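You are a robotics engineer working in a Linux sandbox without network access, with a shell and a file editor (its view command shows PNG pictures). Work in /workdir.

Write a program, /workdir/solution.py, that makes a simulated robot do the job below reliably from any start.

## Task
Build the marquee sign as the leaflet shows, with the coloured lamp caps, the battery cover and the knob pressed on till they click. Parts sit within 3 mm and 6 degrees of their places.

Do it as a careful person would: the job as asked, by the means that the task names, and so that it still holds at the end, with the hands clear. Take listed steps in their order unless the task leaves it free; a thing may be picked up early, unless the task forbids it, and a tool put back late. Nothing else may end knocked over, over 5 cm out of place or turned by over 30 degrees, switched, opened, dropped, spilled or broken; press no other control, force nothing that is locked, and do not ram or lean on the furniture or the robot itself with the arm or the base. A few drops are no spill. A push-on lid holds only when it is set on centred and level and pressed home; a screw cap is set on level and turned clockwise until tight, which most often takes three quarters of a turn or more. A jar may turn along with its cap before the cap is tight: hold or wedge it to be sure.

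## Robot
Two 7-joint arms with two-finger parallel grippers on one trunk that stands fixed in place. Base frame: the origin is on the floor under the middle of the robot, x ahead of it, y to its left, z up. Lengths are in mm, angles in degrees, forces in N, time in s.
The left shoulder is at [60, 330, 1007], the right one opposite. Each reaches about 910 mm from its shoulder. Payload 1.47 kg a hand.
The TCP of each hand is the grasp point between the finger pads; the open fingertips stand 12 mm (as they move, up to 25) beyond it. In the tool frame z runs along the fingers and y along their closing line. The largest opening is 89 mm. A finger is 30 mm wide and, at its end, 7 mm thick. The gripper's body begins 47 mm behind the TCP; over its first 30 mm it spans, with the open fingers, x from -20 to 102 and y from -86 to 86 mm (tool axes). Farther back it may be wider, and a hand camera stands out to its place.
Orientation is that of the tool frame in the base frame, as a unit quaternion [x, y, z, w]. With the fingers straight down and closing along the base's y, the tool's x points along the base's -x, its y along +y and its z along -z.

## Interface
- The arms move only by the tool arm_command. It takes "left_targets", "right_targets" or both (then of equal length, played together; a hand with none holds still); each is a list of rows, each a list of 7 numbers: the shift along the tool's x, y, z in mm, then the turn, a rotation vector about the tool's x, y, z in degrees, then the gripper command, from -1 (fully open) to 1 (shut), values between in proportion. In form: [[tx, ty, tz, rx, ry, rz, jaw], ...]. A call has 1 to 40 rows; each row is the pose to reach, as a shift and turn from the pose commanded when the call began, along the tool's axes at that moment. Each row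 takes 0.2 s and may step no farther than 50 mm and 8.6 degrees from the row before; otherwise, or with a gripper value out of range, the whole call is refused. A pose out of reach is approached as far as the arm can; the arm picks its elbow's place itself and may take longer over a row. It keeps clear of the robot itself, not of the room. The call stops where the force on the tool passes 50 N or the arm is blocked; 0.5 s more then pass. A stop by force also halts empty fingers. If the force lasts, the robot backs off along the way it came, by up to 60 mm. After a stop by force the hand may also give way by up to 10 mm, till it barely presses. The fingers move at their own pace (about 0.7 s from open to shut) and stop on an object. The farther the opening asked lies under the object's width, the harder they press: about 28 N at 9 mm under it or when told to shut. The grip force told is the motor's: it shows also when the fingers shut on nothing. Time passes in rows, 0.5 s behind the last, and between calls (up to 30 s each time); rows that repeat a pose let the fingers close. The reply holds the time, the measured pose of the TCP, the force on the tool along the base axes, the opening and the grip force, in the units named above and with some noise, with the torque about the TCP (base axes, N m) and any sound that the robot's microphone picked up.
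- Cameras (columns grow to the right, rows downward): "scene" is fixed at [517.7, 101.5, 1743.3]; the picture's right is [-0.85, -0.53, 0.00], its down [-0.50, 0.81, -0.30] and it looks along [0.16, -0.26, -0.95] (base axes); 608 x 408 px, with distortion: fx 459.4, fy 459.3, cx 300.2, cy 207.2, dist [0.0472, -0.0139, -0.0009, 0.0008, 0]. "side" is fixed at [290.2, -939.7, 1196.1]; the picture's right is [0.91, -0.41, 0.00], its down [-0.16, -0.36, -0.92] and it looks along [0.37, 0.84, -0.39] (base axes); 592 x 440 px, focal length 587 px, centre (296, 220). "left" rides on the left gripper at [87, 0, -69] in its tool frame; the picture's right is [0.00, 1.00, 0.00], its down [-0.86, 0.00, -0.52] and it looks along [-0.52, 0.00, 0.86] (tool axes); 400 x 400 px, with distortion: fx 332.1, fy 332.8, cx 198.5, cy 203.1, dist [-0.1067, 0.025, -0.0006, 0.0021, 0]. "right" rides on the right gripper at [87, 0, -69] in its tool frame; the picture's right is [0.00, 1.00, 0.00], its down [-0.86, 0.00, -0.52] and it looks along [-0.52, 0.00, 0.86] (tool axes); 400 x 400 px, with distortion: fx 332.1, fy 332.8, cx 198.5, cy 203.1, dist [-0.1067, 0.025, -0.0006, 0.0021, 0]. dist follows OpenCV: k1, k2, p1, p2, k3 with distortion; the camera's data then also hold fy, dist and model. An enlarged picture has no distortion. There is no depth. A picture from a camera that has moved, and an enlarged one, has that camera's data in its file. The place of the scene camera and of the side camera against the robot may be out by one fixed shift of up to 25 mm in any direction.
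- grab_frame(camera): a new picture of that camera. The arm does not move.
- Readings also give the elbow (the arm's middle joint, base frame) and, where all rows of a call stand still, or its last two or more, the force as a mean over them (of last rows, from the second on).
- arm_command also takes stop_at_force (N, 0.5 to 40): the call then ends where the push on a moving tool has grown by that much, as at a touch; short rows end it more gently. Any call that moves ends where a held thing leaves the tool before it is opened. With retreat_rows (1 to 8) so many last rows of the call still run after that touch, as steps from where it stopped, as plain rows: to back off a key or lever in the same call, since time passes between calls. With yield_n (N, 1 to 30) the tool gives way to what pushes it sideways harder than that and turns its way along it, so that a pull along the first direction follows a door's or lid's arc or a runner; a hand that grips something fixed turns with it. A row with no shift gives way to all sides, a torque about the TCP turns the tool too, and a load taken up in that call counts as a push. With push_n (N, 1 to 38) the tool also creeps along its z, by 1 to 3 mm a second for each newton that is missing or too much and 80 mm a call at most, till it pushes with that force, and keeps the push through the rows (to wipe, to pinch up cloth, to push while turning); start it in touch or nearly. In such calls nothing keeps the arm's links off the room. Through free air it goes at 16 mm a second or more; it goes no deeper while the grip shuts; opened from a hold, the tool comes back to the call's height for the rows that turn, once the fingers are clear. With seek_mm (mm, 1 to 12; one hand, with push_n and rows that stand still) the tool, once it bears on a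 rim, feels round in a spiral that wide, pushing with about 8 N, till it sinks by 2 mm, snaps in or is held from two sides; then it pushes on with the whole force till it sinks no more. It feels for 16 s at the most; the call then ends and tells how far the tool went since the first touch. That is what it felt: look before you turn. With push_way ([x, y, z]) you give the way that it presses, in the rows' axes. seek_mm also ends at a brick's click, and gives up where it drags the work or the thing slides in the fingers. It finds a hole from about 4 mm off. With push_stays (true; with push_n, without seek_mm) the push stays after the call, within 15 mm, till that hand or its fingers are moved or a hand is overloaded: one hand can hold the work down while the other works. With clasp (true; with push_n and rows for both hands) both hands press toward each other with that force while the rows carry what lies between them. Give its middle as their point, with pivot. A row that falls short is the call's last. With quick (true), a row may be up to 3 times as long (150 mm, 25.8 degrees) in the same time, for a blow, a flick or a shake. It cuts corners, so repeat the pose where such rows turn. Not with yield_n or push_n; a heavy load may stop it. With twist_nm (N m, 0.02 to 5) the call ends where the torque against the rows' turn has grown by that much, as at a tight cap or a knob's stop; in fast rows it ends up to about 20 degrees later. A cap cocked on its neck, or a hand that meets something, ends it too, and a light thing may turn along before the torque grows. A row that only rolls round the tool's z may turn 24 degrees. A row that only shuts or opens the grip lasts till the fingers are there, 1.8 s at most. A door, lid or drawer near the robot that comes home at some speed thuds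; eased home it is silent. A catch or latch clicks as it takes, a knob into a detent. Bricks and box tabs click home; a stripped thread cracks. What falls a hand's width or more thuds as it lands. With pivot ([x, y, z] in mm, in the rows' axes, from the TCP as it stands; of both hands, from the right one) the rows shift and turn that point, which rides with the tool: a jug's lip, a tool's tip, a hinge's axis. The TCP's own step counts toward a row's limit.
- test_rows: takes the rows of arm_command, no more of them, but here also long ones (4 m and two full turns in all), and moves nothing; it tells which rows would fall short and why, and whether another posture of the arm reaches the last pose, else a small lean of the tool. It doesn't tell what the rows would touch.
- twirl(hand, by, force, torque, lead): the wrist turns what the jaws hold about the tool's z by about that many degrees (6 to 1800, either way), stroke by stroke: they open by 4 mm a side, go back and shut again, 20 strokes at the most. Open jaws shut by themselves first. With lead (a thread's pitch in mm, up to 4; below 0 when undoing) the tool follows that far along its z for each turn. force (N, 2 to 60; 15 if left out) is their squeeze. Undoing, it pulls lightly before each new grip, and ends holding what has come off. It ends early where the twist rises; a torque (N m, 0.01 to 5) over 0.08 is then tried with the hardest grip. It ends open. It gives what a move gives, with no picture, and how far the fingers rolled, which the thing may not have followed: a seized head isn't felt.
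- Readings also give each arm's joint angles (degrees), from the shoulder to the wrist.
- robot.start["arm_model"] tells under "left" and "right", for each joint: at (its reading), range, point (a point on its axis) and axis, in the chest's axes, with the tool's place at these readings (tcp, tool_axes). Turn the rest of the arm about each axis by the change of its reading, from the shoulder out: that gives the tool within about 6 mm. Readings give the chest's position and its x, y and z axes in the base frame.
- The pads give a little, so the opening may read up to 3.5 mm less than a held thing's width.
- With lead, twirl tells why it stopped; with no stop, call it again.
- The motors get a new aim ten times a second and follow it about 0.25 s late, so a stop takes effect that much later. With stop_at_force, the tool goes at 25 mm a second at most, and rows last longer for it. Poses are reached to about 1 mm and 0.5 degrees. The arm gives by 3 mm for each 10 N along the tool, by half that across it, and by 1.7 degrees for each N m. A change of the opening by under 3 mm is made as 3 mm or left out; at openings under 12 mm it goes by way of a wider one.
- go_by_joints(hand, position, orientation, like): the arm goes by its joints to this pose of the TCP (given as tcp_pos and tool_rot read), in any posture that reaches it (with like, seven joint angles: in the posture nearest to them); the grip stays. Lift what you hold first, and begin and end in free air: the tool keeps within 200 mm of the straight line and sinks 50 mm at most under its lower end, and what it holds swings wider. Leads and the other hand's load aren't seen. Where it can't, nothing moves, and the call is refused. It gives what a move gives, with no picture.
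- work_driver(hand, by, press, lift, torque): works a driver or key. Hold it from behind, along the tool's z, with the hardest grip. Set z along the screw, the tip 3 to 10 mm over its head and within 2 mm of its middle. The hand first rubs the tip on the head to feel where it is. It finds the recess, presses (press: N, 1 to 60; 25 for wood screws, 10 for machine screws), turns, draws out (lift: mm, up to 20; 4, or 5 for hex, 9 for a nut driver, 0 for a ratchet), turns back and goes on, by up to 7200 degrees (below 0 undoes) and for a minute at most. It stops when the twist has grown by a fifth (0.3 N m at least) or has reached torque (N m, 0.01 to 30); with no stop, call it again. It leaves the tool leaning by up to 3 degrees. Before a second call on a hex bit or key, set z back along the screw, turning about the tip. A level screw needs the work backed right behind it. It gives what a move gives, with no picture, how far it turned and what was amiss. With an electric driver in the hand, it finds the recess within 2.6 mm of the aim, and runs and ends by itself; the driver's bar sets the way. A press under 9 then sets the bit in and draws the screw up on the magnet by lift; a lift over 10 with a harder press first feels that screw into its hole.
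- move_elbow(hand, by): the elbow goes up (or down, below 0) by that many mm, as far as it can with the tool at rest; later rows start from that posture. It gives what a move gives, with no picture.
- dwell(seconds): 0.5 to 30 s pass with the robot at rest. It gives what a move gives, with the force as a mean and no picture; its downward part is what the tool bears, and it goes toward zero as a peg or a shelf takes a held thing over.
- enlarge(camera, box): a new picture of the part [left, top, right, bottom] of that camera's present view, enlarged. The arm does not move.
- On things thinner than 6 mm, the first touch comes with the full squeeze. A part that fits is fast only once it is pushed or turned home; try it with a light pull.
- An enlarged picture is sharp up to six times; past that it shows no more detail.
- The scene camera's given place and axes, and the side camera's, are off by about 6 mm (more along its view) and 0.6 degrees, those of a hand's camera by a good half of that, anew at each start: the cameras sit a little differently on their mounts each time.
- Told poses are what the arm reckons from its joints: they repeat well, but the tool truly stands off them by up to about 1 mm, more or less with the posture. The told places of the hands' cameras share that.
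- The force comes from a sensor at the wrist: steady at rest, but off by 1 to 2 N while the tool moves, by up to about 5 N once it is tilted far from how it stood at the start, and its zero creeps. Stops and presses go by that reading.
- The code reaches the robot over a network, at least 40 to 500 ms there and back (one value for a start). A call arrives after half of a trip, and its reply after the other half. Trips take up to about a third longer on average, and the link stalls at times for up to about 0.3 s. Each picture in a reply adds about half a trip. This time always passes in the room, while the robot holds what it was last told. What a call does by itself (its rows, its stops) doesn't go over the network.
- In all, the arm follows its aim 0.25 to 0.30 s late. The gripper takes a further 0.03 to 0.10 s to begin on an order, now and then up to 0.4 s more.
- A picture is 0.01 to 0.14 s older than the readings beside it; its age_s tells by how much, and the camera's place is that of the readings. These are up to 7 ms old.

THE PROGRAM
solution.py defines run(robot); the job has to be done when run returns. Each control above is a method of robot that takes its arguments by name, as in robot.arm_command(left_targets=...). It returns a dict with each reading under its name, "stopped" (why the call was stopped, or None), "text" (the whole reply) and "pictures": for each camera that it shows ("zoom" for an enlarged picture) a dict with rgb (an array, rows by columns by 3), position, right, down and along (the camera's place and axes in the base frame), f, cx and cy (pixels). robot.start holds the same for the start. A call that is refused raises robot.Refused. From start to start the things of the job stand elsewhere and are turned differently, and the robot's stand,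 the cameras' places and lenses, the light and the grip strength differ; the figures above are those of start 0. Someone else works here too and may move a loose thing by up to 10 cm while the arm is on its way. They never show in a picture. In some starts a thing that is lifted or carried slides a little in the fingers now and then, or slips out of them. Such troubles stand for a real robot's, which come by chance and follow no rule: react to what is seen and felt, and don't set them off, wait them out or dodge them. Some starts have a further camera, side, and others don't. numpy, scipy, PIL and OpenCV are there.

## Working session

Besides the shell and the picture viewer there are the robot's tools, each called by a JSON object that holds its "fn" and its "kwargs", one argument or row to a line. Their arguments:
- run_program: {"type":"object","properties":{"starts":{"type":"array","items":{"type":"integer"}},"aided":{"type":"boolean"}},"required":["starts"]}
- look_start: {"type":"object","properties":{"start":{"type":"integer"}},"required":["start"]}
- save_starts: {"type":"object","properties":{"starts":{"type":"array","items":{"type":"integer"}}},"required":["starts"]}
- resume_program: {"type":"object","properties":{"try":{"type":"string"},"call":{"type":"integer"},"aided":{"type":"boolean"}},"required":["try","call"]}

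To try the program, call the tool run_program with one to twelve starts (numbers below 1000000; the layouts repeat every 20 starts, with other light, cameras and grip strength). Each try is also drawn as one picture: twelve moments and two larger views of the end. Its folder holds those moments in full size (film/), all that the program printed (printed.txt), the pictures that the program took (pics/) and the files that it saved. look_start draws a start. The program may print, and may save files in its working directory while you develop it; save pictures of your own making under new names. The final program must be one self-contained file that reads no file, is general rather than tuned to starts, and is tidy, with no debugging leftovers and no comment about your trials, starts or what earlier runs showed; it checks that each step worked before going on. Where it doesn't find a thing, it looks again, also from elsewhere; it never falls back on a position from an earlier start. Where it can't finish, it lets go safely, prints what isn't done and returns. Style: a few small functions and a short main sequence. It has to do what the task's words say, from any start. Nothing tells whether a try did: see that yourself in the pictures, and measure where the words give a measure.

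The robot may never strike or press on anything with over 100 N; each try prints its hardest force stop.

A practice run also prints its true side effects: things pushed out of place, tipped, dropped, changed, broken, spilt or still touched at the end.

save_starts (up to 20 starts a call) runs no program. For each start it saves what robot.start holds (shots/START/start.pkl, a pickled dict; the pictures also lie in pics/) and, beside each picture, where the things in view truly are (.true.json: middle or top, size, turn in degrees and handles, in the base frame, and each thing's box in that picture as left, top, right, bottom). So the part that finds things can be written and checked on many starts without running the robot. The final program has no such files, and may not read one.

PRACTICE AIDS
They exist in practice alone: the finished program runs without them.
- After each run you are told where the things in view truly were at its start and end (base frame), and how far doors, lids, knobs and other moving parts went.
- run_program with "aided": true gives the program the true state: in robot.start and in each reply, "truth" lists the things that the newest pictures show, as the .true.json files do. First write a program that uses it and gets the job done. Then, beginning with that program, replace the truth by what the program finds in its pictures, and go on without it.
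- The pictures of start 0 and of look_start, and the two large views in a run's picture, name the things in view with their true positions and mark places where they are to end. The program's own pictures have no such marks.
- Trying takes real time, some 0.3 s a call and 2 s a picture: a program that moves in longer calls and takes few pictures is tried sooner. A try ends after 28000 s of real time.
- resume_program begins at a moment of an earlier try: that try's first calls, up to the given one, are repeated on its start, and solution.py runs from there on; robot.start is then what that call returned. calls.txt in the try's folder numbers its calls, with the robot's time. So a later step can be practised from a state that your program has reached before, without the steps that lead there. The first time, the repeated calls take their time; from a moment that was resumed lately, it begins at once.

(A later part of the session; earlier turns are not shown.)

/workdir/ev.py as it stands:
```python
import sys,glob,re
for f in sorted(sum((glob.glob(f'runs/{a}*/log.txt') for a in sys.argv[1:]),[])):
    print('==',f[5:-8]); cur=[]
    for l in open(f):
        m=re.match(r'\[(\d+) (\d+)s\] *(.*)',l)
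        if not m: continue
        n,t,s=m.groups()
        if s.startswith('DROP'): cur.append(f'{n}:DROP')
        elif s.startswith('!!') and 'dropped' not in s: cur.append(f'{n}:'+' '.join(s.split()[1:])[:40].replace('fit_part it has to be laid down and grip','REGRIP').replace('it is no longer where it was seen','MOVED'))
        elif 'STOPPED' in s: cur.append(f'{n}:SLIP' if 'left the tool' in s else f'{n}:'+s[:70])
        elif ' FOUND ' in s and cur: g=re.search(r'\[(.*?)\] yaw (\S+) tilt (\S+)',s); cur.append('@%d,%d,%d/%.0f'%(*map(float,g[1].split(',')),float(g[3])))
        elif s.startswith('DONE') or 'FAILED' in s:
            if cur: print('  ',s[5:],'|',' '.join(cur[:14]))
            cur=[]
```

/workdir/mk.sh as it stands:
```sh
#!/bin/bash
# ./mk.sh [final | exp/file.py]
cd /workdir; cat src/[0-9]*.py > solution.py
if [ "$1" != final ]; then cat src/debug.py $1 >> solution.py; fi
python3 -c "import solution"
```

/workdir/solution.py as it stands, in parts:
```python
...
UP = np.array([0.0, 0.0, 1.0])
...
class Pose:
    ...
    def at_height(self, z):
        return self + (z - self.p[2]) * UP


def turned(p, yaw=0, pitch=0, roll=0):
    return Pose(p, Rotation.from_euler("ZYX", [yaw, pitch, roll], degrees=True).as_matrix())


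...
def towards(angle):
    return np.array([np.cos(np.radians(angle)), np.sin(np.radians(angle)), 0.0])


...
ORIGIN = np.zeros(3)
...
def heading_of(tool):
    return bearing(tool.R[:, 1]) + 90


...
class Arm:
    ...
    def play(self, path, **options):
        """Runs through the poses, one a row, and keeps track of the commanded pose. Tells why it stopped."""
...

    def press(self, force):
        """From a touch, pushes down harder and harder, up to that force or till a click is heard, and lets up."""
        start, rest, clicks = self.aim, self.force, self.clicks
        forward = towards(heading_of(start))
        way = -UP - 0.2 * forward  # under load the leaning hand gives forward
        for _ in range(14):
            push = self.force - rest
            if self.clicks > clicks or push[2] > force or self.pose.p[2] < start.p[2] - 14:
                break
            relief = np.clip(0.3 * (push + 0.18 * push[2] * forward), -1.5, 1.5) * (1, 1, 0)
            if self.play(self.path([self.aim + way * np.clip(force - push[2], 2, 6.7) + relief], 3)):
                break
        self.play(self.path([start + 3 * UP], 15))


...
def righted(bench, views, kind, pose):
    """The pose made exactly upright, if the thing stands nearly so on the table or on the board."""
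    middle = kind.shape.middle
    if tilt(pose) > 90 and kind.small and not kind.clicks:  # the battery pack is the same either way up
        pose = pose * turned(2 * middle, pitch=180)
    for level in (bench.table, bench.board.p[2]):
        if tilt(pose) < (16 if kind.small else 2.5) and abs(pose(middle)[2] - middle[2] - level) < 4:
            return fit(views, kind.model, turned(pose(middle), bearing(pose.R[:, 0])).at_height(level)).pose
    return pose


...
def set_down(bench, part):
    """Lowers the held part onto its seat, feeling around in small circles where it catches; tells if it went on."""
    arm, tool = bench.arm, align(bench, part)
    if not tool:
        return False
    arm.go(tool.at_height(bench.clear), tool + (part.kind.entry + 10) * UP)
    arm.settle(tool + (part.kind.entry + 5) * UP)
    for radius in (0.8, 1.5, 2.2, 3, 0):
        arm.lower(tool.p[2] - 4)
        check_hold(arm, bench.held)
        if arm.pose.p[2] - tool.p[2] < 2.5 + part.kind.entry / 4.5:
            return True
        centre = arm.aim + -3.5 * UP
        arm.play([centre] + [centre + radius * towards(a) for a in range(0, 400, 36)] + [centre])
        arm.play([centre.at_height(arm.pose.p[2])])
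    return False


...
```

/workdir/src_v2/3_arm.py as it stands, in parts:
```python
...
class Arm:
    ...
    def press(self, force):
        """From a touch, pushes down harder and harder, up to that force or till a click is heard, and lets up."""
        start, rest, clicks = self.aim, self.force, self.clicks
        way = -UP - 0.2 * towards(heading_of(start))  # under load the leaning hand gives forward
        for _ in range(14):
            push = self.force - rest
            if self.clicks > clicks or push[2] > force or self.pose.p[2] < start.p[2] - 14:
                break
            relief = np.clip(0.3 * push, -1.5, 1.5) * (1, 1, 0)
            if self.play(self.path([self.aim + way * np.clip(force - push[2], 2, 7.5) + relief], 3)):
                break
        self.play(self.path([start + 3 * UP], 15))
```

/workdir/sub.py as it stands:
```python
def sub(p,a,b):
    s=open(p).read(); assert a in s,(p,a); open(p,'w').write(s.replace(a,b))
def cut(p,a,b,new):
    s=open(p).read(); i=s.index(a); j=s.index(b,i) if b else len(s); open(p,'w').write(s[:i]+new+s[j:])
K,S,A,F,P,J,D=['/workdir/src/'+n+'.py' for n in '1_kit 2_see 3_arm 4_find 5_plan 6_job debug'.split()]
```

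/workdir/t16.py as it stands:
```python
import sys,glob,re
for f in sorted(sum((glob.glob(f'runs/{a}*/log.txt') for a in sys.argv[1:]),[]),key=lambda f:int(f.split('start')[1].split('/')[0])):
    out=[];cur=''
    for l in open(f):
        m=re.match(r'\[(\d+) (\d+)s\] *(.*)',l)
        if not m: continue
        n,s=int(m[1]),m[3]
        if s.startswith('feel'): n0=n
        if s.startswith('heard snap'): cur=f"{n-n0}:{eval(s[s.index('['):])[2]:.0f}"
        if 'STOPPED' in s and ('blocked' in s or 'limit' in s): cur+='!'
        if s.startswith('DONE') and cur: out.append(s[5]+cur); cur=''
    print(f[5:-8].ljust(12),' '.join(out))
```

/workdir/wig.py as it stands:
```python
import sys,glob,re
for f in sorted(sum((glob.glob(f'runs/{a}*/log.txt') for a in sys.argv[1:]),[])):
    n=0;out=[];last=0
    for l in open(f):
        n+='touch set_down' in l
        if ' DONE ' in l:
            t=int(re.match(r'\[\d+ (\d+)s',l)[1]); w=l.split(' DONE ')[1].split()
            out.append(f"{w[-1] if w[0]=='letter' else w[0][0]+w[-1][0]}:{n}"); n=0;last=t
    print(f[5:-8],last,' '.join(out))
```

View /workdir/v/a.jpg

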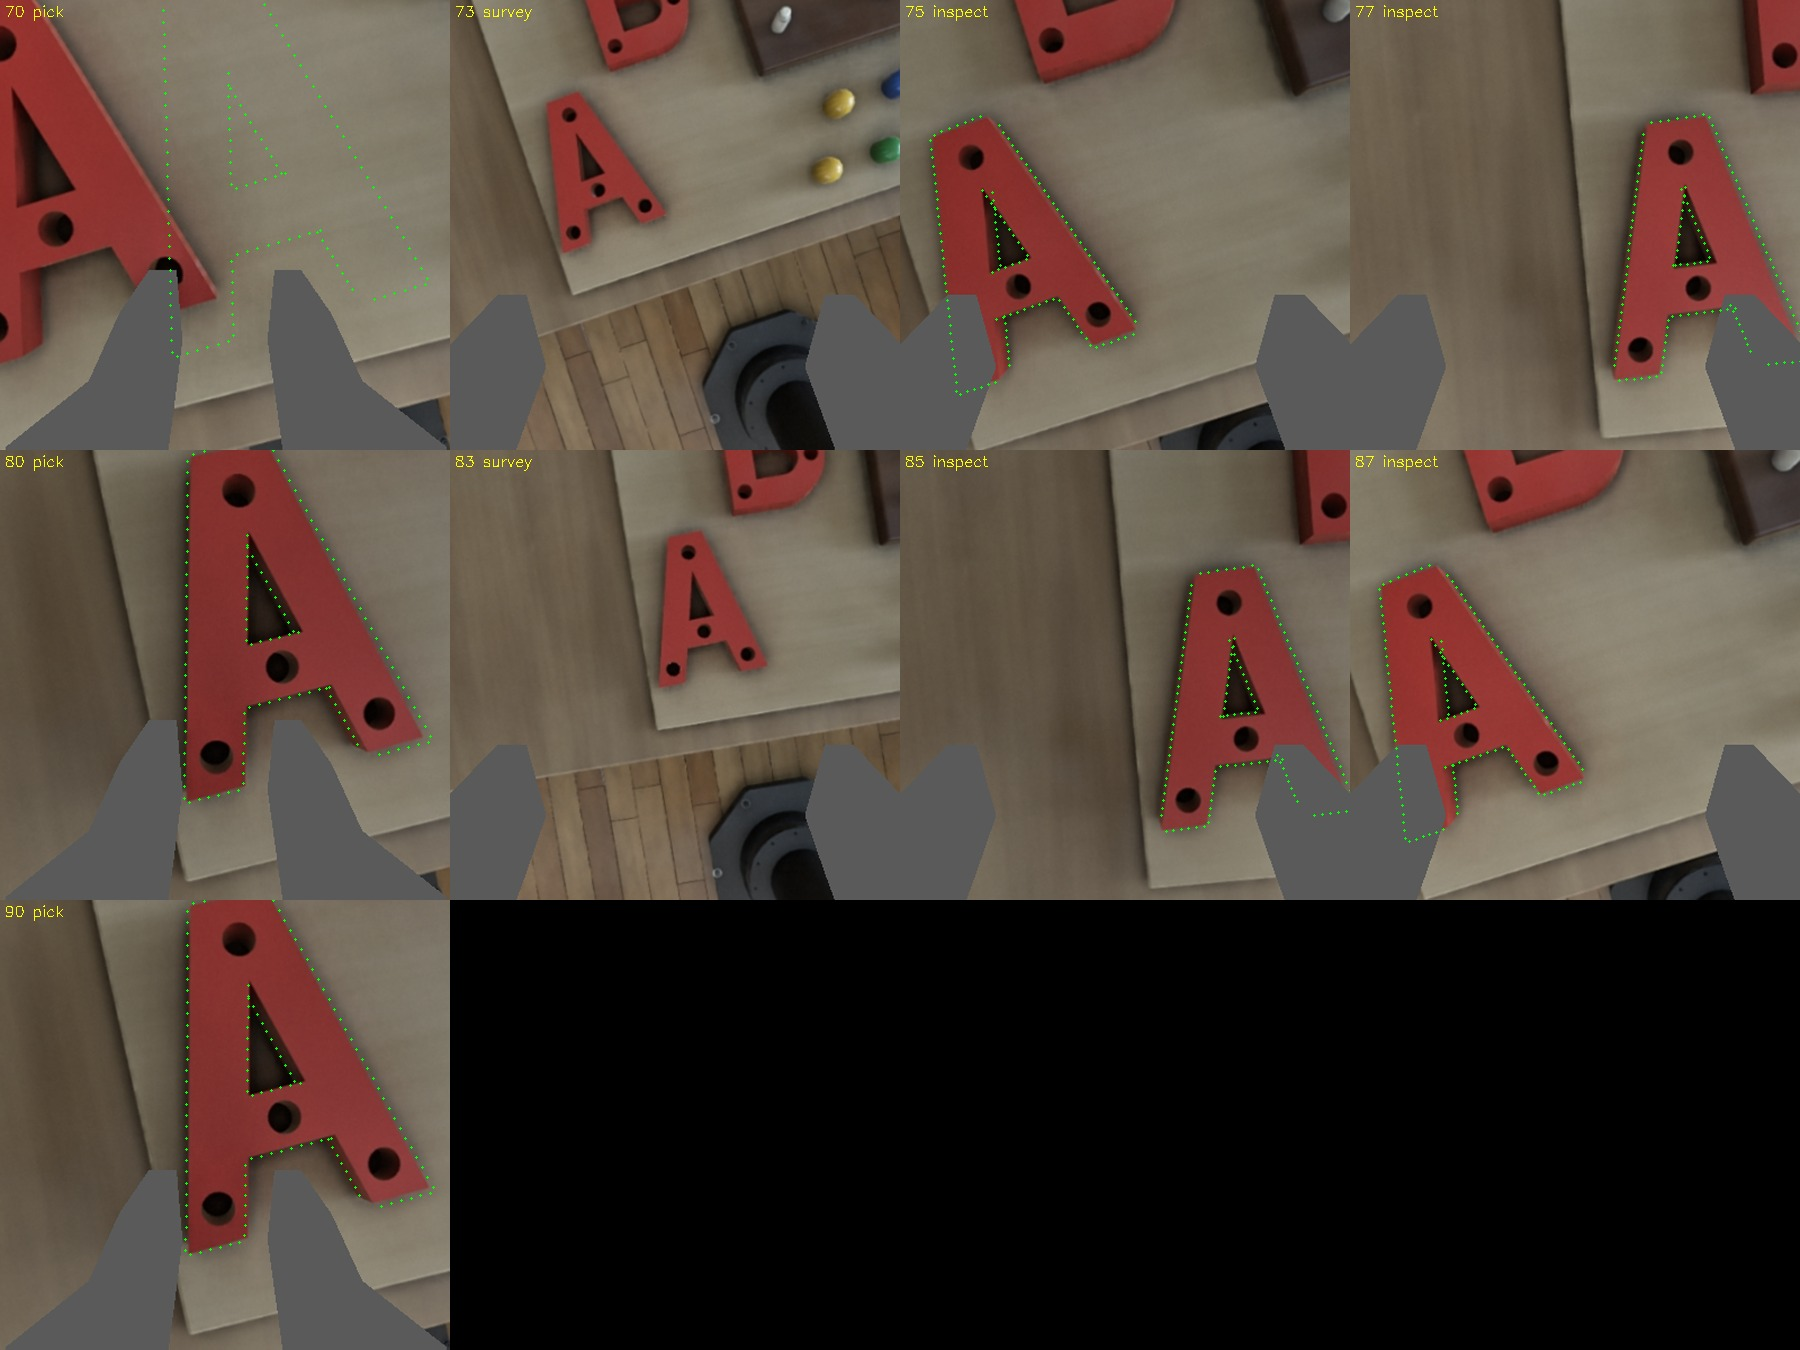

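```bash
cd /workdir && cat > e.py <<'EOF'
from sub import *
sub(A,'''        forward = towards(heading_of(start))
        way = -UP - 0.2 * forward  #''','''        way = -UP - 0.2 * towards(heading_of(start))  #''')
sub(A,'np.clip(0.3 * (push + 0.18 * push[2] * forward), -1.5, 1.5)','np.clip(0.3 * push, -1.5, 1.5)')
sub(A,'2, 6.7) + relief','2, 6.6) + relief')
sub(A,'"""From a touch, pushes down harder and harder, up to that force or till a click is heard, and lets up."""','"""From a touch, pushes straight down ever harder, up to that force or till a click is heard, and lets up."""')
sub(F,'(16 if kind.small else 2.5) and abs(pose(middle)[2] - middle[2] - level) < 4:','(16 if kind.small else 6) and abs(pose(middle)[2] - middle[2] - level) < 4.5:')
sub(J,'''        centre = arm.aim + -3.5 * UP
        arm.play([centre] + [centre + radius * towards(a) for a in range(0, 400, 36)] + [centre])
        arm.play([centre.at_height(arm.pose.p[2])])
''','''        arm.rub(radius)
''')
sub(A,'''    def press(self, force):''','''    def rub(self, radius):
        """From a touch, bears down lightly and goes once around; wider across the arm, where it is softer."""
        centre, axes = self.aim + -3.5 * UP, turned(ORIGIN, heading_of(self.aim))
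        self.play([centre] + [centre + axes(radius * towards(a) * (1, 1.5, 0)) for a in range(0, 400, 36)] + [centre])
        self.play([centre.at_height(self.pose.p[2])])

    def press(self, force):''')
EOF
python3 e.py && ./mk.sh final && awk 'length>120{print FILENAME": "FNR": "length}' solution.py; ./mk.sh
```

```text
(no output)
```

{"fn": "run_program", "kwargs": {
  "starts": [401,438,519,604,711,826,940,1053]
}}

```text
start 401: the program ran to its end; ended at 1098 s after 625 calls; force stops 0; side effects: none; picture: runs/020_start401/film.png
truly, at the start (base frame, mm): walnut back board middle [763.0, -180.0, 766.0], turned -90.0 degrees; letter b middle [795.0, 119.0, 752.0], turned -90.0 degrees; letter a middle [627.0, 120.0, 752.0], turned -90.0 degrees; letter r middle [795.0, -484.0, 752.0], turned -90.0 degrees; battery pack middle [660.0, -445.0, 753.0], turned -90.0 degrees; yellow lamp cap middle [571.0, 0.0, 756.0], turned -90.0 degrees; yellow lamp cap middle [571.0, -300.0, 756.0], turned -90.0 degrees; yellow lamp cap middle [627.0, -210.0, 756.0], turned -90.0 degrees; yellow lamp cap middle [571.0, -120.0, 756.0], turned -90.0 degrees; yellow lamp cap middle [627.0, -30.0, 756.0], turned -90.0 degrees; green lamp cap middle [627.0, -330.0, 756.0], turned -90.0 degrees; green lamp cap middle [571.0, -240.0, 756.0], turned -90.0 degrees; green lamp cap middle [627.0, -150.0, 756.0], turned -90.0 degrees; green lamp cap middle [571.0, -60.0, 756.0], turned -90.0 degrees; blue lamp cap middle [571.0, -360.0, 756.0], turned -90.0 degrees; blue lamp cap middle [627.0, -270.0, 756.0], turned -90.0 degrees
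truly, at the end (base frame, mm): walnut back board middle [758.0, -179.0, 766.0], turned -90.0 degrees; letter b middle [758.0, -27.0, 772.0], turned -90.0 degrees; letter a middle [757.0, -131.0, 772.0], turned -90.0 degrees; letter r middle [758.0, -239.0, 772.0], turned -90.0 degrees; battery pack middle [790.0, -341.0, 773.0], turned -90.0 degrees; yellow lamp cap middle [758.0, 7.0, 793.0], turned -86.0 degrees; yellow lamp cap middle [730.0, -59.0, 793.0], turned -71.0 degrees; yellow lamp cap middle [785.0, -55.0, 793.0], turned -92.0 degrees; yellow lamp cap middle [705.0, 7.0, 793.0], turned -76.0 degrees; yellow lamp cap middle [811.0, 7.0, 793.0], turned -81.0 degrees; green lamp cap middle [705.0, -165.0, 793.0], turned -72.0 degrees; green lamp cap middle [705.0, -95.0, 793.0], turned -66.0 degrees; green lamp cap middle [808.0, -130.0, 793.0], turned -91.0 degrees; green lamp cap middle [734.0, -130.0, 793.0], turned -104.0 degrees; blue lamp cap middle [705.0, -266.0, 793.0], turned -85.0 degrees; blue lamp cap middle [811.0, -203.0, 793.0], turned -91.0 degrees
The sign is built.

start 438: the program ran to its end; ended at 975 s after 570 calls; force stops 0; side effects: none; picture: runs/020_start438/film.png
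truly, at the start (base frame, mm): walnut back board middle [763.0, -180.0, 766.0], turned -90.0 degrees; letter b middle [795.0, 119.0, 752.0], turned -90.0 degrees; letter a middle [627.0, 120.0, 752.0], turned -90.0 degrees; letter r middle [795.0, -484.0, 752.0], turned -90.0 degrees; battery pack middle [660.0, -445.0, 753.0], turned -90.0 degrees; yellow lamp cap middle [571.0, 0.0, 756.0], turned -90.0 degrees; yellow lamp cap middle [571.0, -300.0, 756.0], turned -90.0 degrees; yellow lamp cap middle [627.0, -210.0, 756.0], turned -90.0 degrees; yellow lamp cap middle [571.0, -120.0, 756.0], turned -90.0 degrees; yellow lamp cap middle [627.0, -30.0, 756.0], turned -90.0 degrees; green lamp cap middle [627.0, -330.0, 756.0], turned -90.0 degrees; green lamp cap middle [571.0, -240.0, 756.0], turned -90.0 degrees; green lamp cap middle [627.0, -150.0, 756.0], turned -90.0 degrees; green lamp cap middle [571.0, -60.0, 756.0], turned -90.0 degrees; blue lamp cap middle [571.0, -360.0, 756.0], turned -90.0 degrees; blue lamp cap middle [627.0, -270.0, 756.0], turned -90.0 degrees
truly, at the end (base frame, mm): walnut back board middle [763.0, -180.0, 766.0], turned -90.0 degrees; letter b middle [762.0, -28.0, 772.0], turned -90.0 degrees; letter a middle [763.0, -131.0, 772.0], turned -90.0 degrees; letter r middle [763.0, -240.0, 772.0], turned -90.0 degrees; battery pack middle [795.0, -343.0, 773.0], turned -90.0 degrees; yellow lamp cap middle [763.0, 6.0, 793.0], turned -86.0 degrees; yellow lamp cap middle [735.0, -60.0, 793.0], turned -72.0 degrees; yellow lamp cap middle [791.0, -56.0, 793.0], turned -80.0 degrees; yellow lamp cap middle [710.0, 6.0, 793.0], turned -73.0 degrees; yellow lamp cap middle [816.0, 5.0, 793.0], turned -88.0 degrees; green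 lamp cap middle [710.0, -167.0, 793.0], turned -65.0 degrees; green lamp cap middle [710.0, -96.0, 793.0], turned -61.0 degrees; green lamp cap middle [813.0, -132.0, 793.0], turned -89.0 degrees; green lamp cap middle [739.0, -131.0, 793.0], turned -101.0 degrees; blue lamp cap middle [709.0, -267.0, 793.0], turned -88.0 degrees; blue lamp cap middle [816.0, -205.0, 793.0], turned -87.0 degrees
The sign is built.

start 519: the program ran to its end; ended at 985 s after 597 calls; force stops 0; side effects: none; picture: runs/020_start519/film.png
truly, at the start (base frame, mm): walnut back board middle [763.0, -180.0, 766.0], turned -90.0 degrees; letter b middle [795.0, 119.0, 752.0], turned -90.0 degrees; letter a middle [627.0, 120.0, 752.0], turned -90.0 degrees; letter r middle [795.0, -484.0, 752.0], turned -90.0 degrees; battery pack middle [660.0, -445.0, 753.0], turned -90.0 degrees; yellow lamp cap middle [571.0, 0.0, 756.0], turned -90.0 degrees; yellow lamp cap middle [571.0, -300.0, 756.0], turned -90.0 degrees; yellow lamp cap middle [627.0, -210.0, 756.0], turned -90.0 degrees; yellow lamp cap middle [571.0, -120.0, 756.0], turned -90.0 degrees; yellow lamp cap middle [627.0, -30.0, 756.0], turned -90.0 degrees; green lamp cap middle [627.0, -330.0, 756.0], turned -90.0 degrees; green lamp cap middle [571.0, -240.0, 756.0], turned -90.0 degrees; green lamp cap middle [627.0, -150.0, 756.0], turned -90.0 degrees; green lamp cap middle [571.0, -60.0, 756.0], turned -90.0 degrees; blue lamp cap middle [571.0, -360.0, 756.0], turned -90.0 degrees; blue lamp cap middle [627.0, -270.0, 756.0], turned -90.0 degrees
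truly, at the end (base frame, mm): walnut back board middle [763.0, -181.0, 766.0], turned -90.0 degrees; letter b middle [764.0, -28.0, 772.0], turned -90.0 degrees; letter a middle [764.0, -131.0, 772.0], turned -90.0 degrees; letter r middle [763.0, -242.0, 772.0], turned -90.0 degrees; battery pack middle [794.0, -343.0, 773.0], turned -90.0 degrees; yellow lamp cap middle [764.0, 5.0, 793.0], turned -82.0 degrees; yellow lamp cap middle [736.0, -60.0, 793.0], turned -65.0 degrees; yellow lamp cap middle [791.0, -56.0, 793.0], turned -77.0 degrees; yellow lamp cap middle [711.0, 5.0, 793.0], turned -77.0 degrees; yellow lamp cap middle [817.0, 5.0, 793.0], turned -80.0 degrees; green lamp cap middle [710.0, -167.0, 793.0], turned -62.0 degrees; green lamp cap middle [710.0, -96.0, 793.0], turned -71.0 degrees; green lamp cap middle [813.0, -132.0, 793.0], turned -100.0 degrees; green lamp cap middle [739.0, -132.0, 793.0], turned -100.0 degrees; blue lamp cap middle [709.0, -268.0, 793.0], turned -85.0 degrees; blue lamp cap middle [816.0, -205.0, 793.0], turned -89.0 degrees
The sign is built.

start 604: the program ran to its end; ended at 887 s after 594 calls; force stops 0; side effects: none; picture: runs/020_start604/film.png
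truly, at the start (base frame, mm): walnut back board middle [763.0, -180.0, 766.0], turned -90.0 degrees; letter b middle [795.0, 119.0, 752.0], turned -90.0 degrees; letter a middle [627.0, 120.0, 752.0], turned -90.0 degrees; letter r middle [795.0, -484.0, 752.0], turned -90.0 degrees; battery pack middle [660.0, -445.0, 753.0], turned -90.0 degrees; yellow lamp cap middle [571.0, 0.0, 756.0], turned -90.0 degrees; yellow lamp cap middle [571.0, -300.0, 756.0], turned -90.0 degrees; yellow lamp cap middle [627.0, -210.0, 756.0], turned -90.0 degrees; yellow lamp cap middle [571.0, -120.0, 756.0], turned -90.0 degrees; yellow lamp cap middle [627.0, -30.0, 756.0], turned -90.0 degrees; green lamp cap middle [627.0, -330.0, 756.0], turned -90.0 degrees; green lamp cap middle [571.0, -240.0, 756.0], turned -90.0 degrees; green lamp cap middle [627.0, -150.0, 756.0], turned -90.0 degrees; green lamp cap middle [571.0, -60.0, 756.0], turned -90.0 degrees; blue lamp cap middle [571.0, -360.0, 756.0], turned -90.0 degrees; blue lamp cap middle [627.0, -270.0, 756.0], turned -90.0 degrees
truly, at the end (base frame, mm): walnut back board middle [760.0, -180.0, 766.0], turned -90.0 degrees; letter b middle [759.0, -27.0, 772.0], turned -90.0 degrees; letter a middle [760.0, -132.0, 772.0], turned -90.0 degrees; letter r middle [760.0, -240.0, 772.0], turned -90.0 degrees; battery pack middle [792.0, -341.0, 773.0], turned -90.0 degrees; yellow lamp cap middle [759.0, 6.0, 793.0], turned -87.0 degrees; yellow lamp cap middle [732.0, -60.0, 793.0], turned -67.0 degrees; yellow lamp cap middle [787.0, -55.0, 793.0], turned -75.0 degrees; yellow lamp cap middle [706.0, 6.0, 793.0], turned -71.0 degrees; yellow lamp cap middle [812.0, 6.0, 793.0], turned -79.0 degrees; green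 lamp cap middle [707.0, -166.0, 793.0], turned -65.0 degrees; green lamp cap middle [706.0, -96.0, 793.0], turned -69.0 degrees; green lamp cap middle [810.0, -131.0, 793.0], turned -95.0 degrees; green lamp cap middle [736.0, -131.0, 793.0], turned -91.0 degrees; blue lamp cap middle [707.0, -267.0, 793.0], turned -88.0 degrees; blue lamp cap middle [813.0, -204.0, 793.0], turned -92.0 degrees
The sign is built.

start 711: the program ran to its end; ended at 849 s after 564 calls; force stops 0; side effects: none; picture: runs/020_start711/film.png
truly, at the start (base frame, mm): walnut back board middle [763.0, -180.0, 766.0], turned -90.0 degrees; letter b middle [795.0, 119.0, 752.0], turned -90.0 degrees; letter a middle [627.0, 120.0, 752.0], turned -90.0 degrees; letter r middle [795.0, -484.0, 752.0], turned -90.0 degrees; battery pack middle [660.0, -445.0, 753.0], turned -90.0 degrees; yellow lamp cap middle [571.0, 0.0, 756.0], turned -90.0 degrees; yellow lamp cap middle [571.0, -300.0, 756.0], turned -90.0 degrees; yellow lamp cap middle [627.0, -210.0, 756.0], turned -90.0 degrees; yellow lamp cap middle [571.0, -120.0, 756.0], turned -90.0 degrees; yellow lamp cap middle [627.0, -30.0, 756.0], turned -90.0 degrees; green lamp cap middle [627.0, -330.0, 756.0], turned -90.0 degrees; green lamp cap middle [571.0, -240.0, 756.0], turned -90.0 degrees; green lamp cap middle [627.0, -150.0, 756.0], turned -90.0 degrees; green lamp cap middle [571.0, -60.0, 756.0], turned -90.0 degrees; blue lamp cap middle [571.0, -360.0, 756.0], turned -90.0 degrees; blue lamp cap middle [627.0, -270.0, 756.0], turned -90.0 degrees
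truly, at the end (base frame, mm): walnut back board middle [763.0, -180.0, 766.0], turned -90.0 degrees; letter b middle [762.0, -28.0, 772.0], turned -90.0 degrees; letter a middle [762.0, -131.0, 772.0], turned -89.0 degrees; letter r middle [763.0, -240.0, 772.0], turned -90.0 degrees; battery pack middle [795.0, -342.0, 773.0], turned -90.0 degrees; yellow lamp cap middle [762.0, 6.0, 793.0], turned -80.0 degrees; yellow lamp cap middle [734.0, -60.0, 793.0], turned -73.0 degrees; yellow lamp cap middle [790.0, -56.0, 793.0], turned -79.0 degrees; yellow lamp cap middle [709.0, 5.0, 793.0], turned -77.0 degrees; yellow lamp cap middle [815.0, 6.0, 793.0], turned -86.0 degrees; green lamp cap middle [709.0, -167.0, 793.0], turned -57.0 degrees; green lamp cap middle [709.0, -96.0, 793.0], turned -67.0 degrees; green lamp cap middle [812.0, -131.0, 793.0], turned -92.0 degrees; green lamp cap middle [738.0, -131.0, 793.0], turned -101.0 degrees; blue lamp cap middle [710.0, -268.0, 793.0], turned -82.0 degrees; blue lamp cap middle [816.0, -204.0, 793.0], turned -95.0 degrees
The sign is built.

start 826: the program ran to its end; ended at 944 s after 628 calls; force stops 0; side effects: none; picture: runs/020_start826/film.png
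truly, at the start (base frame, mm): walnut back board middle [763.0, -180.0, 766.0], turned -90.0 degrees; letter b middle [795.0, 119.0, 752.0], turned -90.0 degrees; letter a middle [627.0, 120.0, 752.0], turned -90.0 degrees; letter r middle [795.0, -484.0, 752.0], turned -90.0 degrees; battery pack middle [660.0, -445.0, 753.0], turned -90.0 degrees; yellow lamp cap middle [571.0, 0.0, 756.0], turned -90.0 degrees; yellow lamp cap middle [571.0, -300.0, 756.0], turned -90.0 degrees; yellow lamp cap middle [627.0, -210.0, 756.0], turned -90.0 degrees; yellow lamp cap middle [571.0, -120.0, 756.0], turned -90.0 degrees; yellow lamp cap middle [627.0, -30.0, 756.0], turned -90.0 degrees; green lamp cap middle [627.0, -330.0, 756.0], turned -90.0 degrees; green lamp cap middle [571.0, -240.0, 756.0], turned -90.0 degrees; green lamp cap middle [627.0, -150.0, 756.0], turned -90.0 degrees; green lamp cap middle [571.0, -60.0, 756.0], turned -90.0 degrees; blue lamp cap middle [571.0, -360.0, 756.0], turned -90.0 degrees; blue lamp cap middle [627.0, -270.0, 756.0], turned -90.0 degrees
truly, at the end (base frame, mm): walnut back board middle [760.0, -181.0, 766.0], turned -90.0 degrees; letter b middle [759.0, -29.0, 772.0], turned -89.0 degrees; letter a middle [760.0, -133.0, 772.0], turned -89.0 degrees; letter r middle [761.0, -242.0, 772.0], turned -90.0 degrees; battery pack middle [794.0, -343.0, 773.0], turned -89.0 degrees; yellow lamp cap middle [759.0, 5.0, 793.0], turned -93.0 degrees; yellow lamp cap middle [732.0, -61.0, 793.0], turned -73.0 degrees; yellow lamp cap middle [787.0, -56.0, 793.0], turned -77.0 degrees; yellow lamp cap middle [706.0, 5.0, 793.0], turned -76.0 degrees; yellow lamp cap middle [812.0, 5.0, 793.0], turned -85.0 degrees; green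 lamp cap middle [707.0, -168.0, 793.0], turned -58.0 degrees; green lamp cap middle [707.0, -97.0, 793.0], turned -69.0 degrees; green lamp cap middle [810.0, -132.0, 793.0], turned -94.0 degrees; green lamp cap middle [736.0, -132.0, 793.0], turned -105.0 degrees; blue lamp cap middle [708.0, -269.0, 793.0], turned -86.0 degrees; blue lamp cap middle [813.0, -205.0, 793.0], turned -98.0 degrees
The sign is built.

start 940: the program ran to its end; ended at 843 s after 602 calls; force stops 1, the hardest at 50 N; side effects: none; picture: runs/020_start940/film.png
truly, at the start (base frame, mm): walnut back board middle [763.0, -180.0, 766.0], turned -90.0 degrees; letter b middle [795.0, 119.0, 752.0], turned -90.0 degrees; letter a middle [627.0, 120.0, 752.0], turned -90.0 degrees; letter r middle [795.0, -484.0, 752.0], turned -90.0 degrees; battery pack middle [660.0, -445.0, 753.0], turned -90.0 degrees; yellow lamp cap middle [571.0, 0.0, 756.0], turned -90.0 degrees; yellow lamp cap middle [571.0, -300.0, 756.0], turned -90.0 degrees; yellow lamp cap middle [627.0, -210.0, 756.0], turned -90.0 degrees; yellow lamp cap middle [571.0, -120.0, 756.0], turned -90.0 degrees; yellow lamp cap middle [627.0, -30.0, 756.0], turned -90.0 degrees; green lamp cap middle [627.0, -330.0, 756.0], turned -90.0 degrees; green lamp cap middle [571.0, -240.0, 756.0], turned -90.0 degrees; green lamp cap middle [627.0, -150.0, 756.0], turned -90.0 degrees; green lamp cap middle [571.0, -60.0, 756.0], turned -90.0 degrees; blue lamp cap middle [571.0, -360.0, 756.0], turned -90.0 degrees; blue lamp cap middle [627.0, -270.0, 756.0], turned -90.0 degrees
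truly, at the end (base frame, mm): walnut back board middle [763.0, -180.0, 766.0], turned -90.0 degrees; letter b middle [763.0, -26.0, 772.0], turned -90.0 degrees; letter a middle [763.0, -130.0, 772.0], turned -90.0 degrees; letter r middle [764.0, -239.0, 772.0], turned -90.0 degrees; battery pack middle [796.0, -341.0, 773.0], turned -90.0 degrees; yellow lamp cap middle [763.0, 6.0, 793.0], turned -83.0 degrees; yellow lamp cap middle [735.0, -59.0, 793.0], turned -68.0 degrees; yellow lamp cap middle [791.0, -55.0, 793.0], turned -82.0 degrees; yellow lamp cap middle [710.0, 6.0, 793.0], turned -80.0 degrees; yellow lamp cap middle [816.0, 6.0, 793.0], turned -81.0 degrees; green lamp cap middle [710.0, -166.0, 793.0], turned -80.0 degrees; green lamp cap middle [710.0, -96.0, 793.0], turned -65.0 degrees; green lamp cap middle [813.0, -131.0, 793.0], turned -99.0 degrees; green lamp cap middle [739.0, -131.0, 793.0], turned -101.0 degrees; blue lamp cap middle [710.0, -267.0, 793.0], turned -82.0 degrees; blue lamp cap middle [816.0, -204.0, 793.0], turned -90.0 degrees
The sign is built.

start 1053: the program ran to its end; ended at 842 s after 574 calls; force stops 0; side effects: none; picture: runs/020_start1053/film.png
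truly, at the start (base frame, mm): walnut back board middle [763.0, -180.0, 766.0], turned -90.0 degrees; letter b middle [795.0, 119.0, 752.0], turned -90.0 degrees; letter a middle [627.0, 120.0, 752.0], turned -90.0 degrees; letter r middle [795.0, -484.0, 752.0], turned -90.0 degrees; battery pack middle [660.0, -445.0, 753.0], turned -90.0 degrees; yellow lamp cap middle [571.0, 0.0, 756.0], turned -90.0 degrees; yellow lamp cap middle [571.0, -300.0, 756.0], turned -90.0 degrees; yellow lamp cap middle [627.0, -210.0, 756.0], turned -90.0 degrees; yellow lamp cap middle [571.0, -120.0, 756.0], turned -90.0 degrees; yellow lamp cap middle [627.0, -30.0, 756.0], turned -90.0 degrees; green lamp cap middle [627.0, -330.0, 756.0], turned -90.0 degrees; green lamp cap middle [571.0, -240.0, 756.0], turned -90.0 degrees; green lamp cap middle [627.0, -150.0, 756.0], turned -90.0 degrees; green lamp cap middle [571.0, -60.0, 756.0], turned -90.0 degrees; blue lamp cap middle [571.0, -360.0, 756.0], turned -90.0 degrees; blue lamp cap middle [627.0, -270.0, 756.0], turned -90.0 degrees
truly, at the end (base frame, mm): walnut back board middle [762.0, -180.0, 766.0], turned -90.0 degrees; letter b middle [763.0, -28.0, 772.0], turned -91.0 degrees; letter a middle [763.0, -132.0, 772.0], turned -90.0 degrees; letter r middle [762.0, -241.0, 772.0], turned -90.0 degrees; battery pack middle [793.0, -343.0, 773.0], turned -90.0 degrees; yellow lamp cap middle [763.0, 6.0, 793.0], turned -82.0 degrees; yellow lamp cap middle [735.0, -60.0, 793.0], turned -71.0 degrees; yellow lamp cap middle [790.0, -56.0, 793.0], turned -78.0 degrees; yellow lamp cap middle [710.0, 6.0, 793.0], turned -81.0 degrees; yellow lamp cap middle [816.0, 5.0, 793.0], turned -84.0 degrees; green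 lamp cap middle [709.0, -167.0, 793.0], turned -61.0 degrees; green lamp cap middle [709.0, -96.0, 793.0], turned -69.0 degrees; green lamp cap middle [812.0, -132.0, 793.0], turned -92.0 degrees; green lamp cap middle [738.0, -131.0, 793.0], turned -103.0 degrees; blue lamp cap middle [709.0, -267.0, 793.0], turned -89.0 degrees; blue lamp cap middle [815.0, -205.0, 793.0], turned -91.0 degrees
The sign is built.
```

```bash
cd /workdir; python3 ev.py 020; python3 wig.py 020; python3 t16.py 020; for s in 401 604 826; do echo $s; grep "fit align board" runs/020_start$s/log.txt | sed -E 's/.*board \[([0-9.]+), (-[0-9.]+).*/\1/' | tr '\n' ' '; echo; done; grep "fit align\|touch set\|released\|calib" runs/020_start401/log.txt | head -60 | cut -c1-125
```

```text
== 020_start1053
== 020_start401
   knob | 588:SLIP 588:fit_part stopped in row 5 (right hand):  @639,-351,747/0
== 020_start438
   letter A | 73:pick MOVED @639,181,742/0
   yellow cap 3 | 203:STOPPED stopped in row 3 (left hand): the arm was blocked; the command
== 020_start519
== 020_start604
   green cap 2 | 304:pick MOVED @579,-111,741/0
== 020_start711
== 020_start826
   letter A | 69:pick MOVED @636,182,749/0
   letter B | 110:SLIP 110:fit_part stopped in row 5 (left hand): t @761,54,762/17
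== 020_start940
   letter R | 46:pick MOVED @824,-566,747/0
   knob | 595:STOPPED stopped in row 2 (right hand): the force on the tool passed it
020_start1053 834 R:1 A:1 B:1 y1:2 y2:2 y3:2 y4:1 y5:1 g1:1 g2:2 g3:2 g4:1 b1:1 b2:2 b3:1 b4:1 bp:2 bc:2 kk:1
020_start401 1088 R:3 A:2 B:2 y1:2 y2:2 y3:1 y4:2 y5:2 g1:2 g2:2 g3:2 g4:2 b1:1 b2:2 b3:2 b4:2 bp:2 bc:3 kk:2
020_start438 965 R:1 A:1 B:1 y1:1 y2:1 y3:1 y4:1 y5:2 g1:1 g2:1 g3:1 g4:1 b1:1 b2:1 b3:1 b4:1 bp:1 bc:2 kk:2
020_start519 975 R:1 A:1 B:2 y1:2 y2:2 y3:2 y4:2 y5:2 g1:1 g2:1 g3:1 g4:1 b1:2 b2:2 b3:1 b4:1 bp:2 bc:2 kk:3
020_start604 879 R:1 A:2 B:2 y1:2 y2:2 y3:3 y4:2 y5:2 g1:1 g2:2 g3:1 g4:2 b1:1 b2:2 b3:1 b4:1 bp:1 bc:2 kk:1
020_start711 841 R:1 A:1 B:1 y1:2 y2:2 y3:2 y4:2 y5:2 g1:1 g2:1 g3:1 g4:1 b1:1 b2:1 b3:1 b4:1 bp:1 bc:2 kk:2
020_start826 936 R:1 A:2 B:5 y1:2 y2:2 y3:4 y4:1 y5:2 g1:2 g2:1 g3:1 g4:1 b1:1 b2:1 b3:1 b4:1 bp:3 bc:3 kk:2
020_start940 835 R:1 A:3 B:3 y1:2 y2:2 y3:2 y4:1 y5:2 g1:1 g2:1 g3:1 g4:1 b1:1 b2:1 b3:1 b4:2 bp:4 bc:1 kk:2
020_start401 y4:21 y3:16 y4:21 y4:25 y5:29 g4:22 g3:19 g2:13 g4:26 b4:23 b3:18 b4:26 b4:28 b3:18 k3:22
020_start438 y4:20 y5:28 y6:3! y5:32 y4:22 g3:16 g3:18 g4:25 g3:19 b4:22 b3:18 b3:20 b3:19 b4:24 k4:27
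020_start519 y4:21 y3:18 y4:21 y4:24 y5:28 g4:23 g3:19 g3:20 g3:19 b4:23 b3:17 b3:20 b2:14 b3:17 k4:27
020_start604 y3:16 y3:17 y4:20 y3:18 y3:16 g4:23 g3:20 g3:20 g3:20 b3:17 b4:24 b4:28 b4:29 b4:25 k3:24
020_start711 y5:28 y3:17 y3:16 y3:18 y4:23 g3:16 g4:26 g3:19 g2:14 b4:23 b4:25 b3:21 b3:21 b3:18 k4:28
020_start826 y5:26 y5:28 y4:20 y5:31 y5:28 g3:16 g3:19 g3:19 g3:19 b4:22 b4:24 b3:19 b4:28 b3:18 k3:22
020_start940 y5:27 y3:17 y3:16 y3:19 y3:18 g4:24 g3:19 g4:27 g3:20 b4:23 b3:18 b3:21 b3:21 b4:25 k5:4!
020_start1053 y3:15 y5:29 y4:21 y4:24 y3:16 g3:18 g4:27 g2:15 g4:28 b4:24 b4:25 b4:28 b4:30 b4:26 k4:29
401
761.6 760.3 759.4 758.9 758.9 758.3 758.4 757.6 757.5 758.0 758.1 757.7 757.5 757.3 757.1 757.0 756.8 756.6 755.9 
604
761.8 762.4 761.1 760.3 759.9 759.8 758.5 759.3 759.1 759.3 759.2 759.5 759.3 759.7 759.2 759.5 759.9 759.6 758.5 
826
765.4 765.6 764.7 763.6 763.7 764.0 763.2 763.8 763.0 763.1 763.1 763.5 763.2 763.2 763.3 763.4 763.3 763.2 762.5 
[17 33s] calib right 2.6 [0.85, -0.65, 2.49, 0.09, 0.22, -0.0] [761.6, -175.9, 767.1] yaw -89.8 tilt 0.0
[35 71s] calib left 3.2 [-5.06, -1.93, -7.35, 0.16, -0.21, -0.0] [761.6, -175.9, 767.1] yaw -89.8 tilt 0.0
[51 108s]    fit align letter R [726.9, -286.7, 822.2] yaw -90.1 tilt 0.3 ag 0.95 ev 94 d [1.1, -0.3, 0.3] []
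[51 108s]    fit align board [761.6, -175.3, 767.1] yaw -89.8 tilt 0.0 ag 0.96 ev 102 d [0.0, 0.5, 0.0] 
[57 118s]    touch set_down [719.2, -200.1, 815.3] above aim 21.9 [0.9, 0.0, -1.4] 23.9
[60 125s]    touch set_down [718.8, -200.5, 807.9] above aim 14.5 [0.8, 0.4, -0.7] 23.9
[63 132s]    touch set_down [718.4, -200.3, 801.3] above aim 7.9 [-0.5, -0.1, 0.4] 23.9
[64 133s]    released [718.4, -200.4, 801.3] h 0 l 42 [28.0, 41.0, -11.0, 111.0, 31.0, -13.0, -12.0]
[84 175s]    fit align letter A [720.5, -146.2, 816.8] yaw -89.9 tilt 3.6 ag 0.83 ev 61 d [2.3, -0.2, -3.9] []
[84 175s]    fit align board [760.3, -174.9, 767.1] yaw -89.9 tilt 0.0 ag 0.88 ev 70 d [-1.3, 0.4, 0.0] 
[87 182s]    touch set_down [696.0, -88.3, 809.5] above aim 16.0 [1.7, -1.0, -1.5] 23.9
[90 189s]    touch set_down [694.9, -89.1, 798.2] above aim 4.7 [0.0, -0.2, -0.1] 23.9
[91 191s]    released [694.3, -88.6, 798.5] h -15 l 35 [34.0, 53.0, -0.0, 78.0, -35.0, 18.0, 50.0]
[109 223s]    fit align letter B [725.2, -69.7, 817.8] yaw -90.1 tilt 0.3 ag 0.81 ev 59 d [2.2, -0.0, 0.9] []
[109 223s]    fit align board [759.4, -175.9, 767.1] yaw -89.9 tilt 0.0 ag 0.97 ev 138 d [-1.0, -0.9, 0.0] 
[112 230s]    touch set_down [723.2, 9.2, 817.3] above aim 21.4 [-0.1, -0.3, -0.4] 23.9
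[115 237s]    touch set_down [723.2, 9.2, 805.3] above aim 9.4 [0.0, -0.3, -0.5] 23.9
[116 238s]    released [723.2, 9.2, 805.4] h 0 l 31 [31.0, 49.0, -4.0, 82.0, -30.0, 24.0, 54.0]
[136 271s]    fit align yellow cap [780.1, 22.8, 820.2] yaw 10.0 tilt 0.2 ag 0.83 ev 32 d [1.8, -0.7, 0.0] []
[136 271s]    fit align board [758.9, -176.2, 767.1] yaw -89.9 tilt 0.0 ag 0.85 ev 75 d [-0.5, -0.3, 0.0] 
[139 277s]    touch set_down [809.2, 10.9, 820.4] above aim 10.2 [0.7, -0.2, -0.6] 23.9
[142 284s]    touch set_down [809.4, 10.4, 815.7] above aim 5.5 [1.0, 0.2, 0.8] 23.9
[143 285s]    released [807.7, 10.5, 815.9] h -23 l 31 [16.0, 66.0, 15.0, 54.0, -22.0, 31.0, 11.0]
[166 322s]    fit align yellow cap [727.2, 24.1, 820.8] yaw 9.7 tilt 0.2 ag 0.85 ev 34 d [1.7, -0.7, 0.0] []
[166 322s]    fit align board [758.9, -176.0, 767.1] yaw -89.9 tilt 0.0 ag 0.93 ev 149 d [-0.0, 0.2, 0.0] 
[172 332s]    touch set_down [756.6, 10.7, 820.6] above aim 10.6 [1.1, -0.5, 0.2] 23.7
[175 339s]    touch set_down [756.5, 10.7, 815.2] above aim 5.2 [0.6, -0.6, 0.9] 23.7
[176 340s]    released [756.0, 10.7, 815.0] h -25 l 31 [14.0, 54.0, 14.0, 77.0, -24.0, 21.0, 14.0]
[198 376s]    fit align yellow cap [754.6, -37.7, 821.2] yaw 20.0 tilt 0.4 ag 0.90 ev 38 d [1.1, -0.4, 0.0] []
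[198 376s]    fit align board [758.3, -175.8, 767.1] yaw -89.9 tilt 0.0 ag 0.93 ev 193 d [-0.6, 0.2, 0.0] 
[203 384s]    touch set_down [784.3, -50.7, 818.8] above aim 8.1 [0.5, -0.1, -0.8] 23.9
[204 386s]    released [783.5, -50.8, 819.5] h -25 l 31 [22.0, 67.0, 13.0, 51.0, -21.0, 33.0, 14.0]
[227 423s]    fit align yellow cap [672.8, 24.7, 820.7] yaw 10.3 tilt 0.3 ag 0.88 ev 36 d [1.4, -0.6, -0.0] []
[227 423s]    fit align board [758.4, -175.8, 767.1] yaw -89.8 tilt 0.0 ag 0.96 ev 205 d [0.2, -0.1, 0.0] 
[230 429s]    touch set_down [703.0, 10.8, 819.9] above aim 9.9 [1.9, -1.6, -1.2] 23.9
[233 435s]    touch set_down [702.5, 10.9, 815.6] above aim 5.6 [0.1, -0.6, 1.0] 23.9
[234 437s]    released [701.7, 11.4, 815.7] h -26 l 31 [16.0, 44.0, 11.0, 94.0, -22.0, 13.0, 16.0]
[257 474s]    fit align yellow cap [700.1, -38.4, 820.2] yaw 20.0 tilt 0.1 ag 0.92 ev 40 d [1.6, -1.0, 0.0] []
[257 474s]    fit align board [757.6, -175.8, 767.1] yaw -89.7 tilt 0.0 ag 0.94 ev 261 d [-0.9, 0.1, -0.0] 
[260 480s]    touch set_down [727.5, -54.2, 819.5] above aim 9.3 [1.0, 0.0, -0.7] 23.9
[263 487s]    touch set_down [727.0, -54.2, 815.1] above aim 4.9 [1.2, -0.1, 0.9] 23.9
[264 488s]    released [725.6, -54.6, 815.2] h -32 l 31 [20.0, 54.0, 13.0, 76.0, -21.0, 21.0, 11.0]
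[292 534s]    fit align green cap [774.2, -138.2, 822.0] yaw 0.3 tilt 0.4 ag 0.92 ev 40 d [1.7, 0.3, 0.0] []
[292 534s]    fit align board [757.5, -175.8, 767.1] yaw -89.6 tilt 0.0 ag 0.95 ev 136 d [-0.0, -0.1, 0.0] 
[295 540s]    touch set_down [805.6, -128.0, 820.2] above aim 10.6 [1.0, -0.1, -0.8] 23.2
[298 547s]    touch set_down [805.3, -128.0, 815.4] above aim 5.8 [0.8, 0.1, 0.7] 23.2
[299 548s]    released [804.3, -128.1, 815.5] h 19 l 31 [12.0, 53.0, 4.0, 76.0, -2.0, 20.0, -4.0]
[322 584s]    fit align green cap [700.5, -138.1, 821.2] yaw 0.4 tilt 0.4 ag 0.71 ev 20 d [2.1, 0.3, 0.0] []
[322 584s]    fit align board [758.0, -175.1, 767.1] yaw -89.5 tilt 0.0 ag 0.94 ev 240 d [0.4, 0.7, -0.0] 
[325 590s]    touch set_down [730.8, -128.0, 820.8] above aim 10.9 [1.0, -0.8, 0.1] 23.9
[328 597s]    touch set_down [731.3, -128.0, 815.6] above aim 5.7 [2.6, -1.3, 0.3] 23.9
[329 598s]    released [729.5, -128.1, 815.4] h 18 l 31 [14.0, 40.0, 2.0, 100.0, -3.0, 9.0, 1.0]
[351 633s]    fit align green cap [676.2, -112.5, 821.9] yaw 30.7 tilt 0.4 ag 0.81 ev 30 d [1.6, 0.8, 0.0] []
[351 633s]    fit align board [758.1, -175.0, 767.1] yaw -89.4 tilt 0.0 ag 0.95 ev 293 d [0.1, 0.1, 0.0] 
[355 640s]    touch set_down [702.0, -93.8, 820.8] above aim 10.9 [2.0, -0.3, -0.1] 23.7
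[358 646s]    touch set_down [702.0, -93.9, 815.4] above aim 5.5 [1.0, 0.1, 0.8] 23.7
[359 648s]    released [700.9, -93.9, 815.7] h 37 l 31 [1.0, 40.0, 20.0, 104.0, -2.0, 9.0, -22.0]
[380 684s]    fit align green cap [675.7, -180.4, 821.5] yaw 50.8 tilt 0.2 ag 0.69 ev 18 d [1.8, 0.8, 0.0] []
[380 684s]    fit align board [757.7, -175.0, 767.1] yaw -89.4 tilt 0.0 ag 0.93 ev 236 d [-0.4, 0.0, 0.0] 
[386 694s]    touch set_down [703.1, -163.9, 820.5] above aim 10.5 [0.7, 0.1, -0.1] 23.2
```

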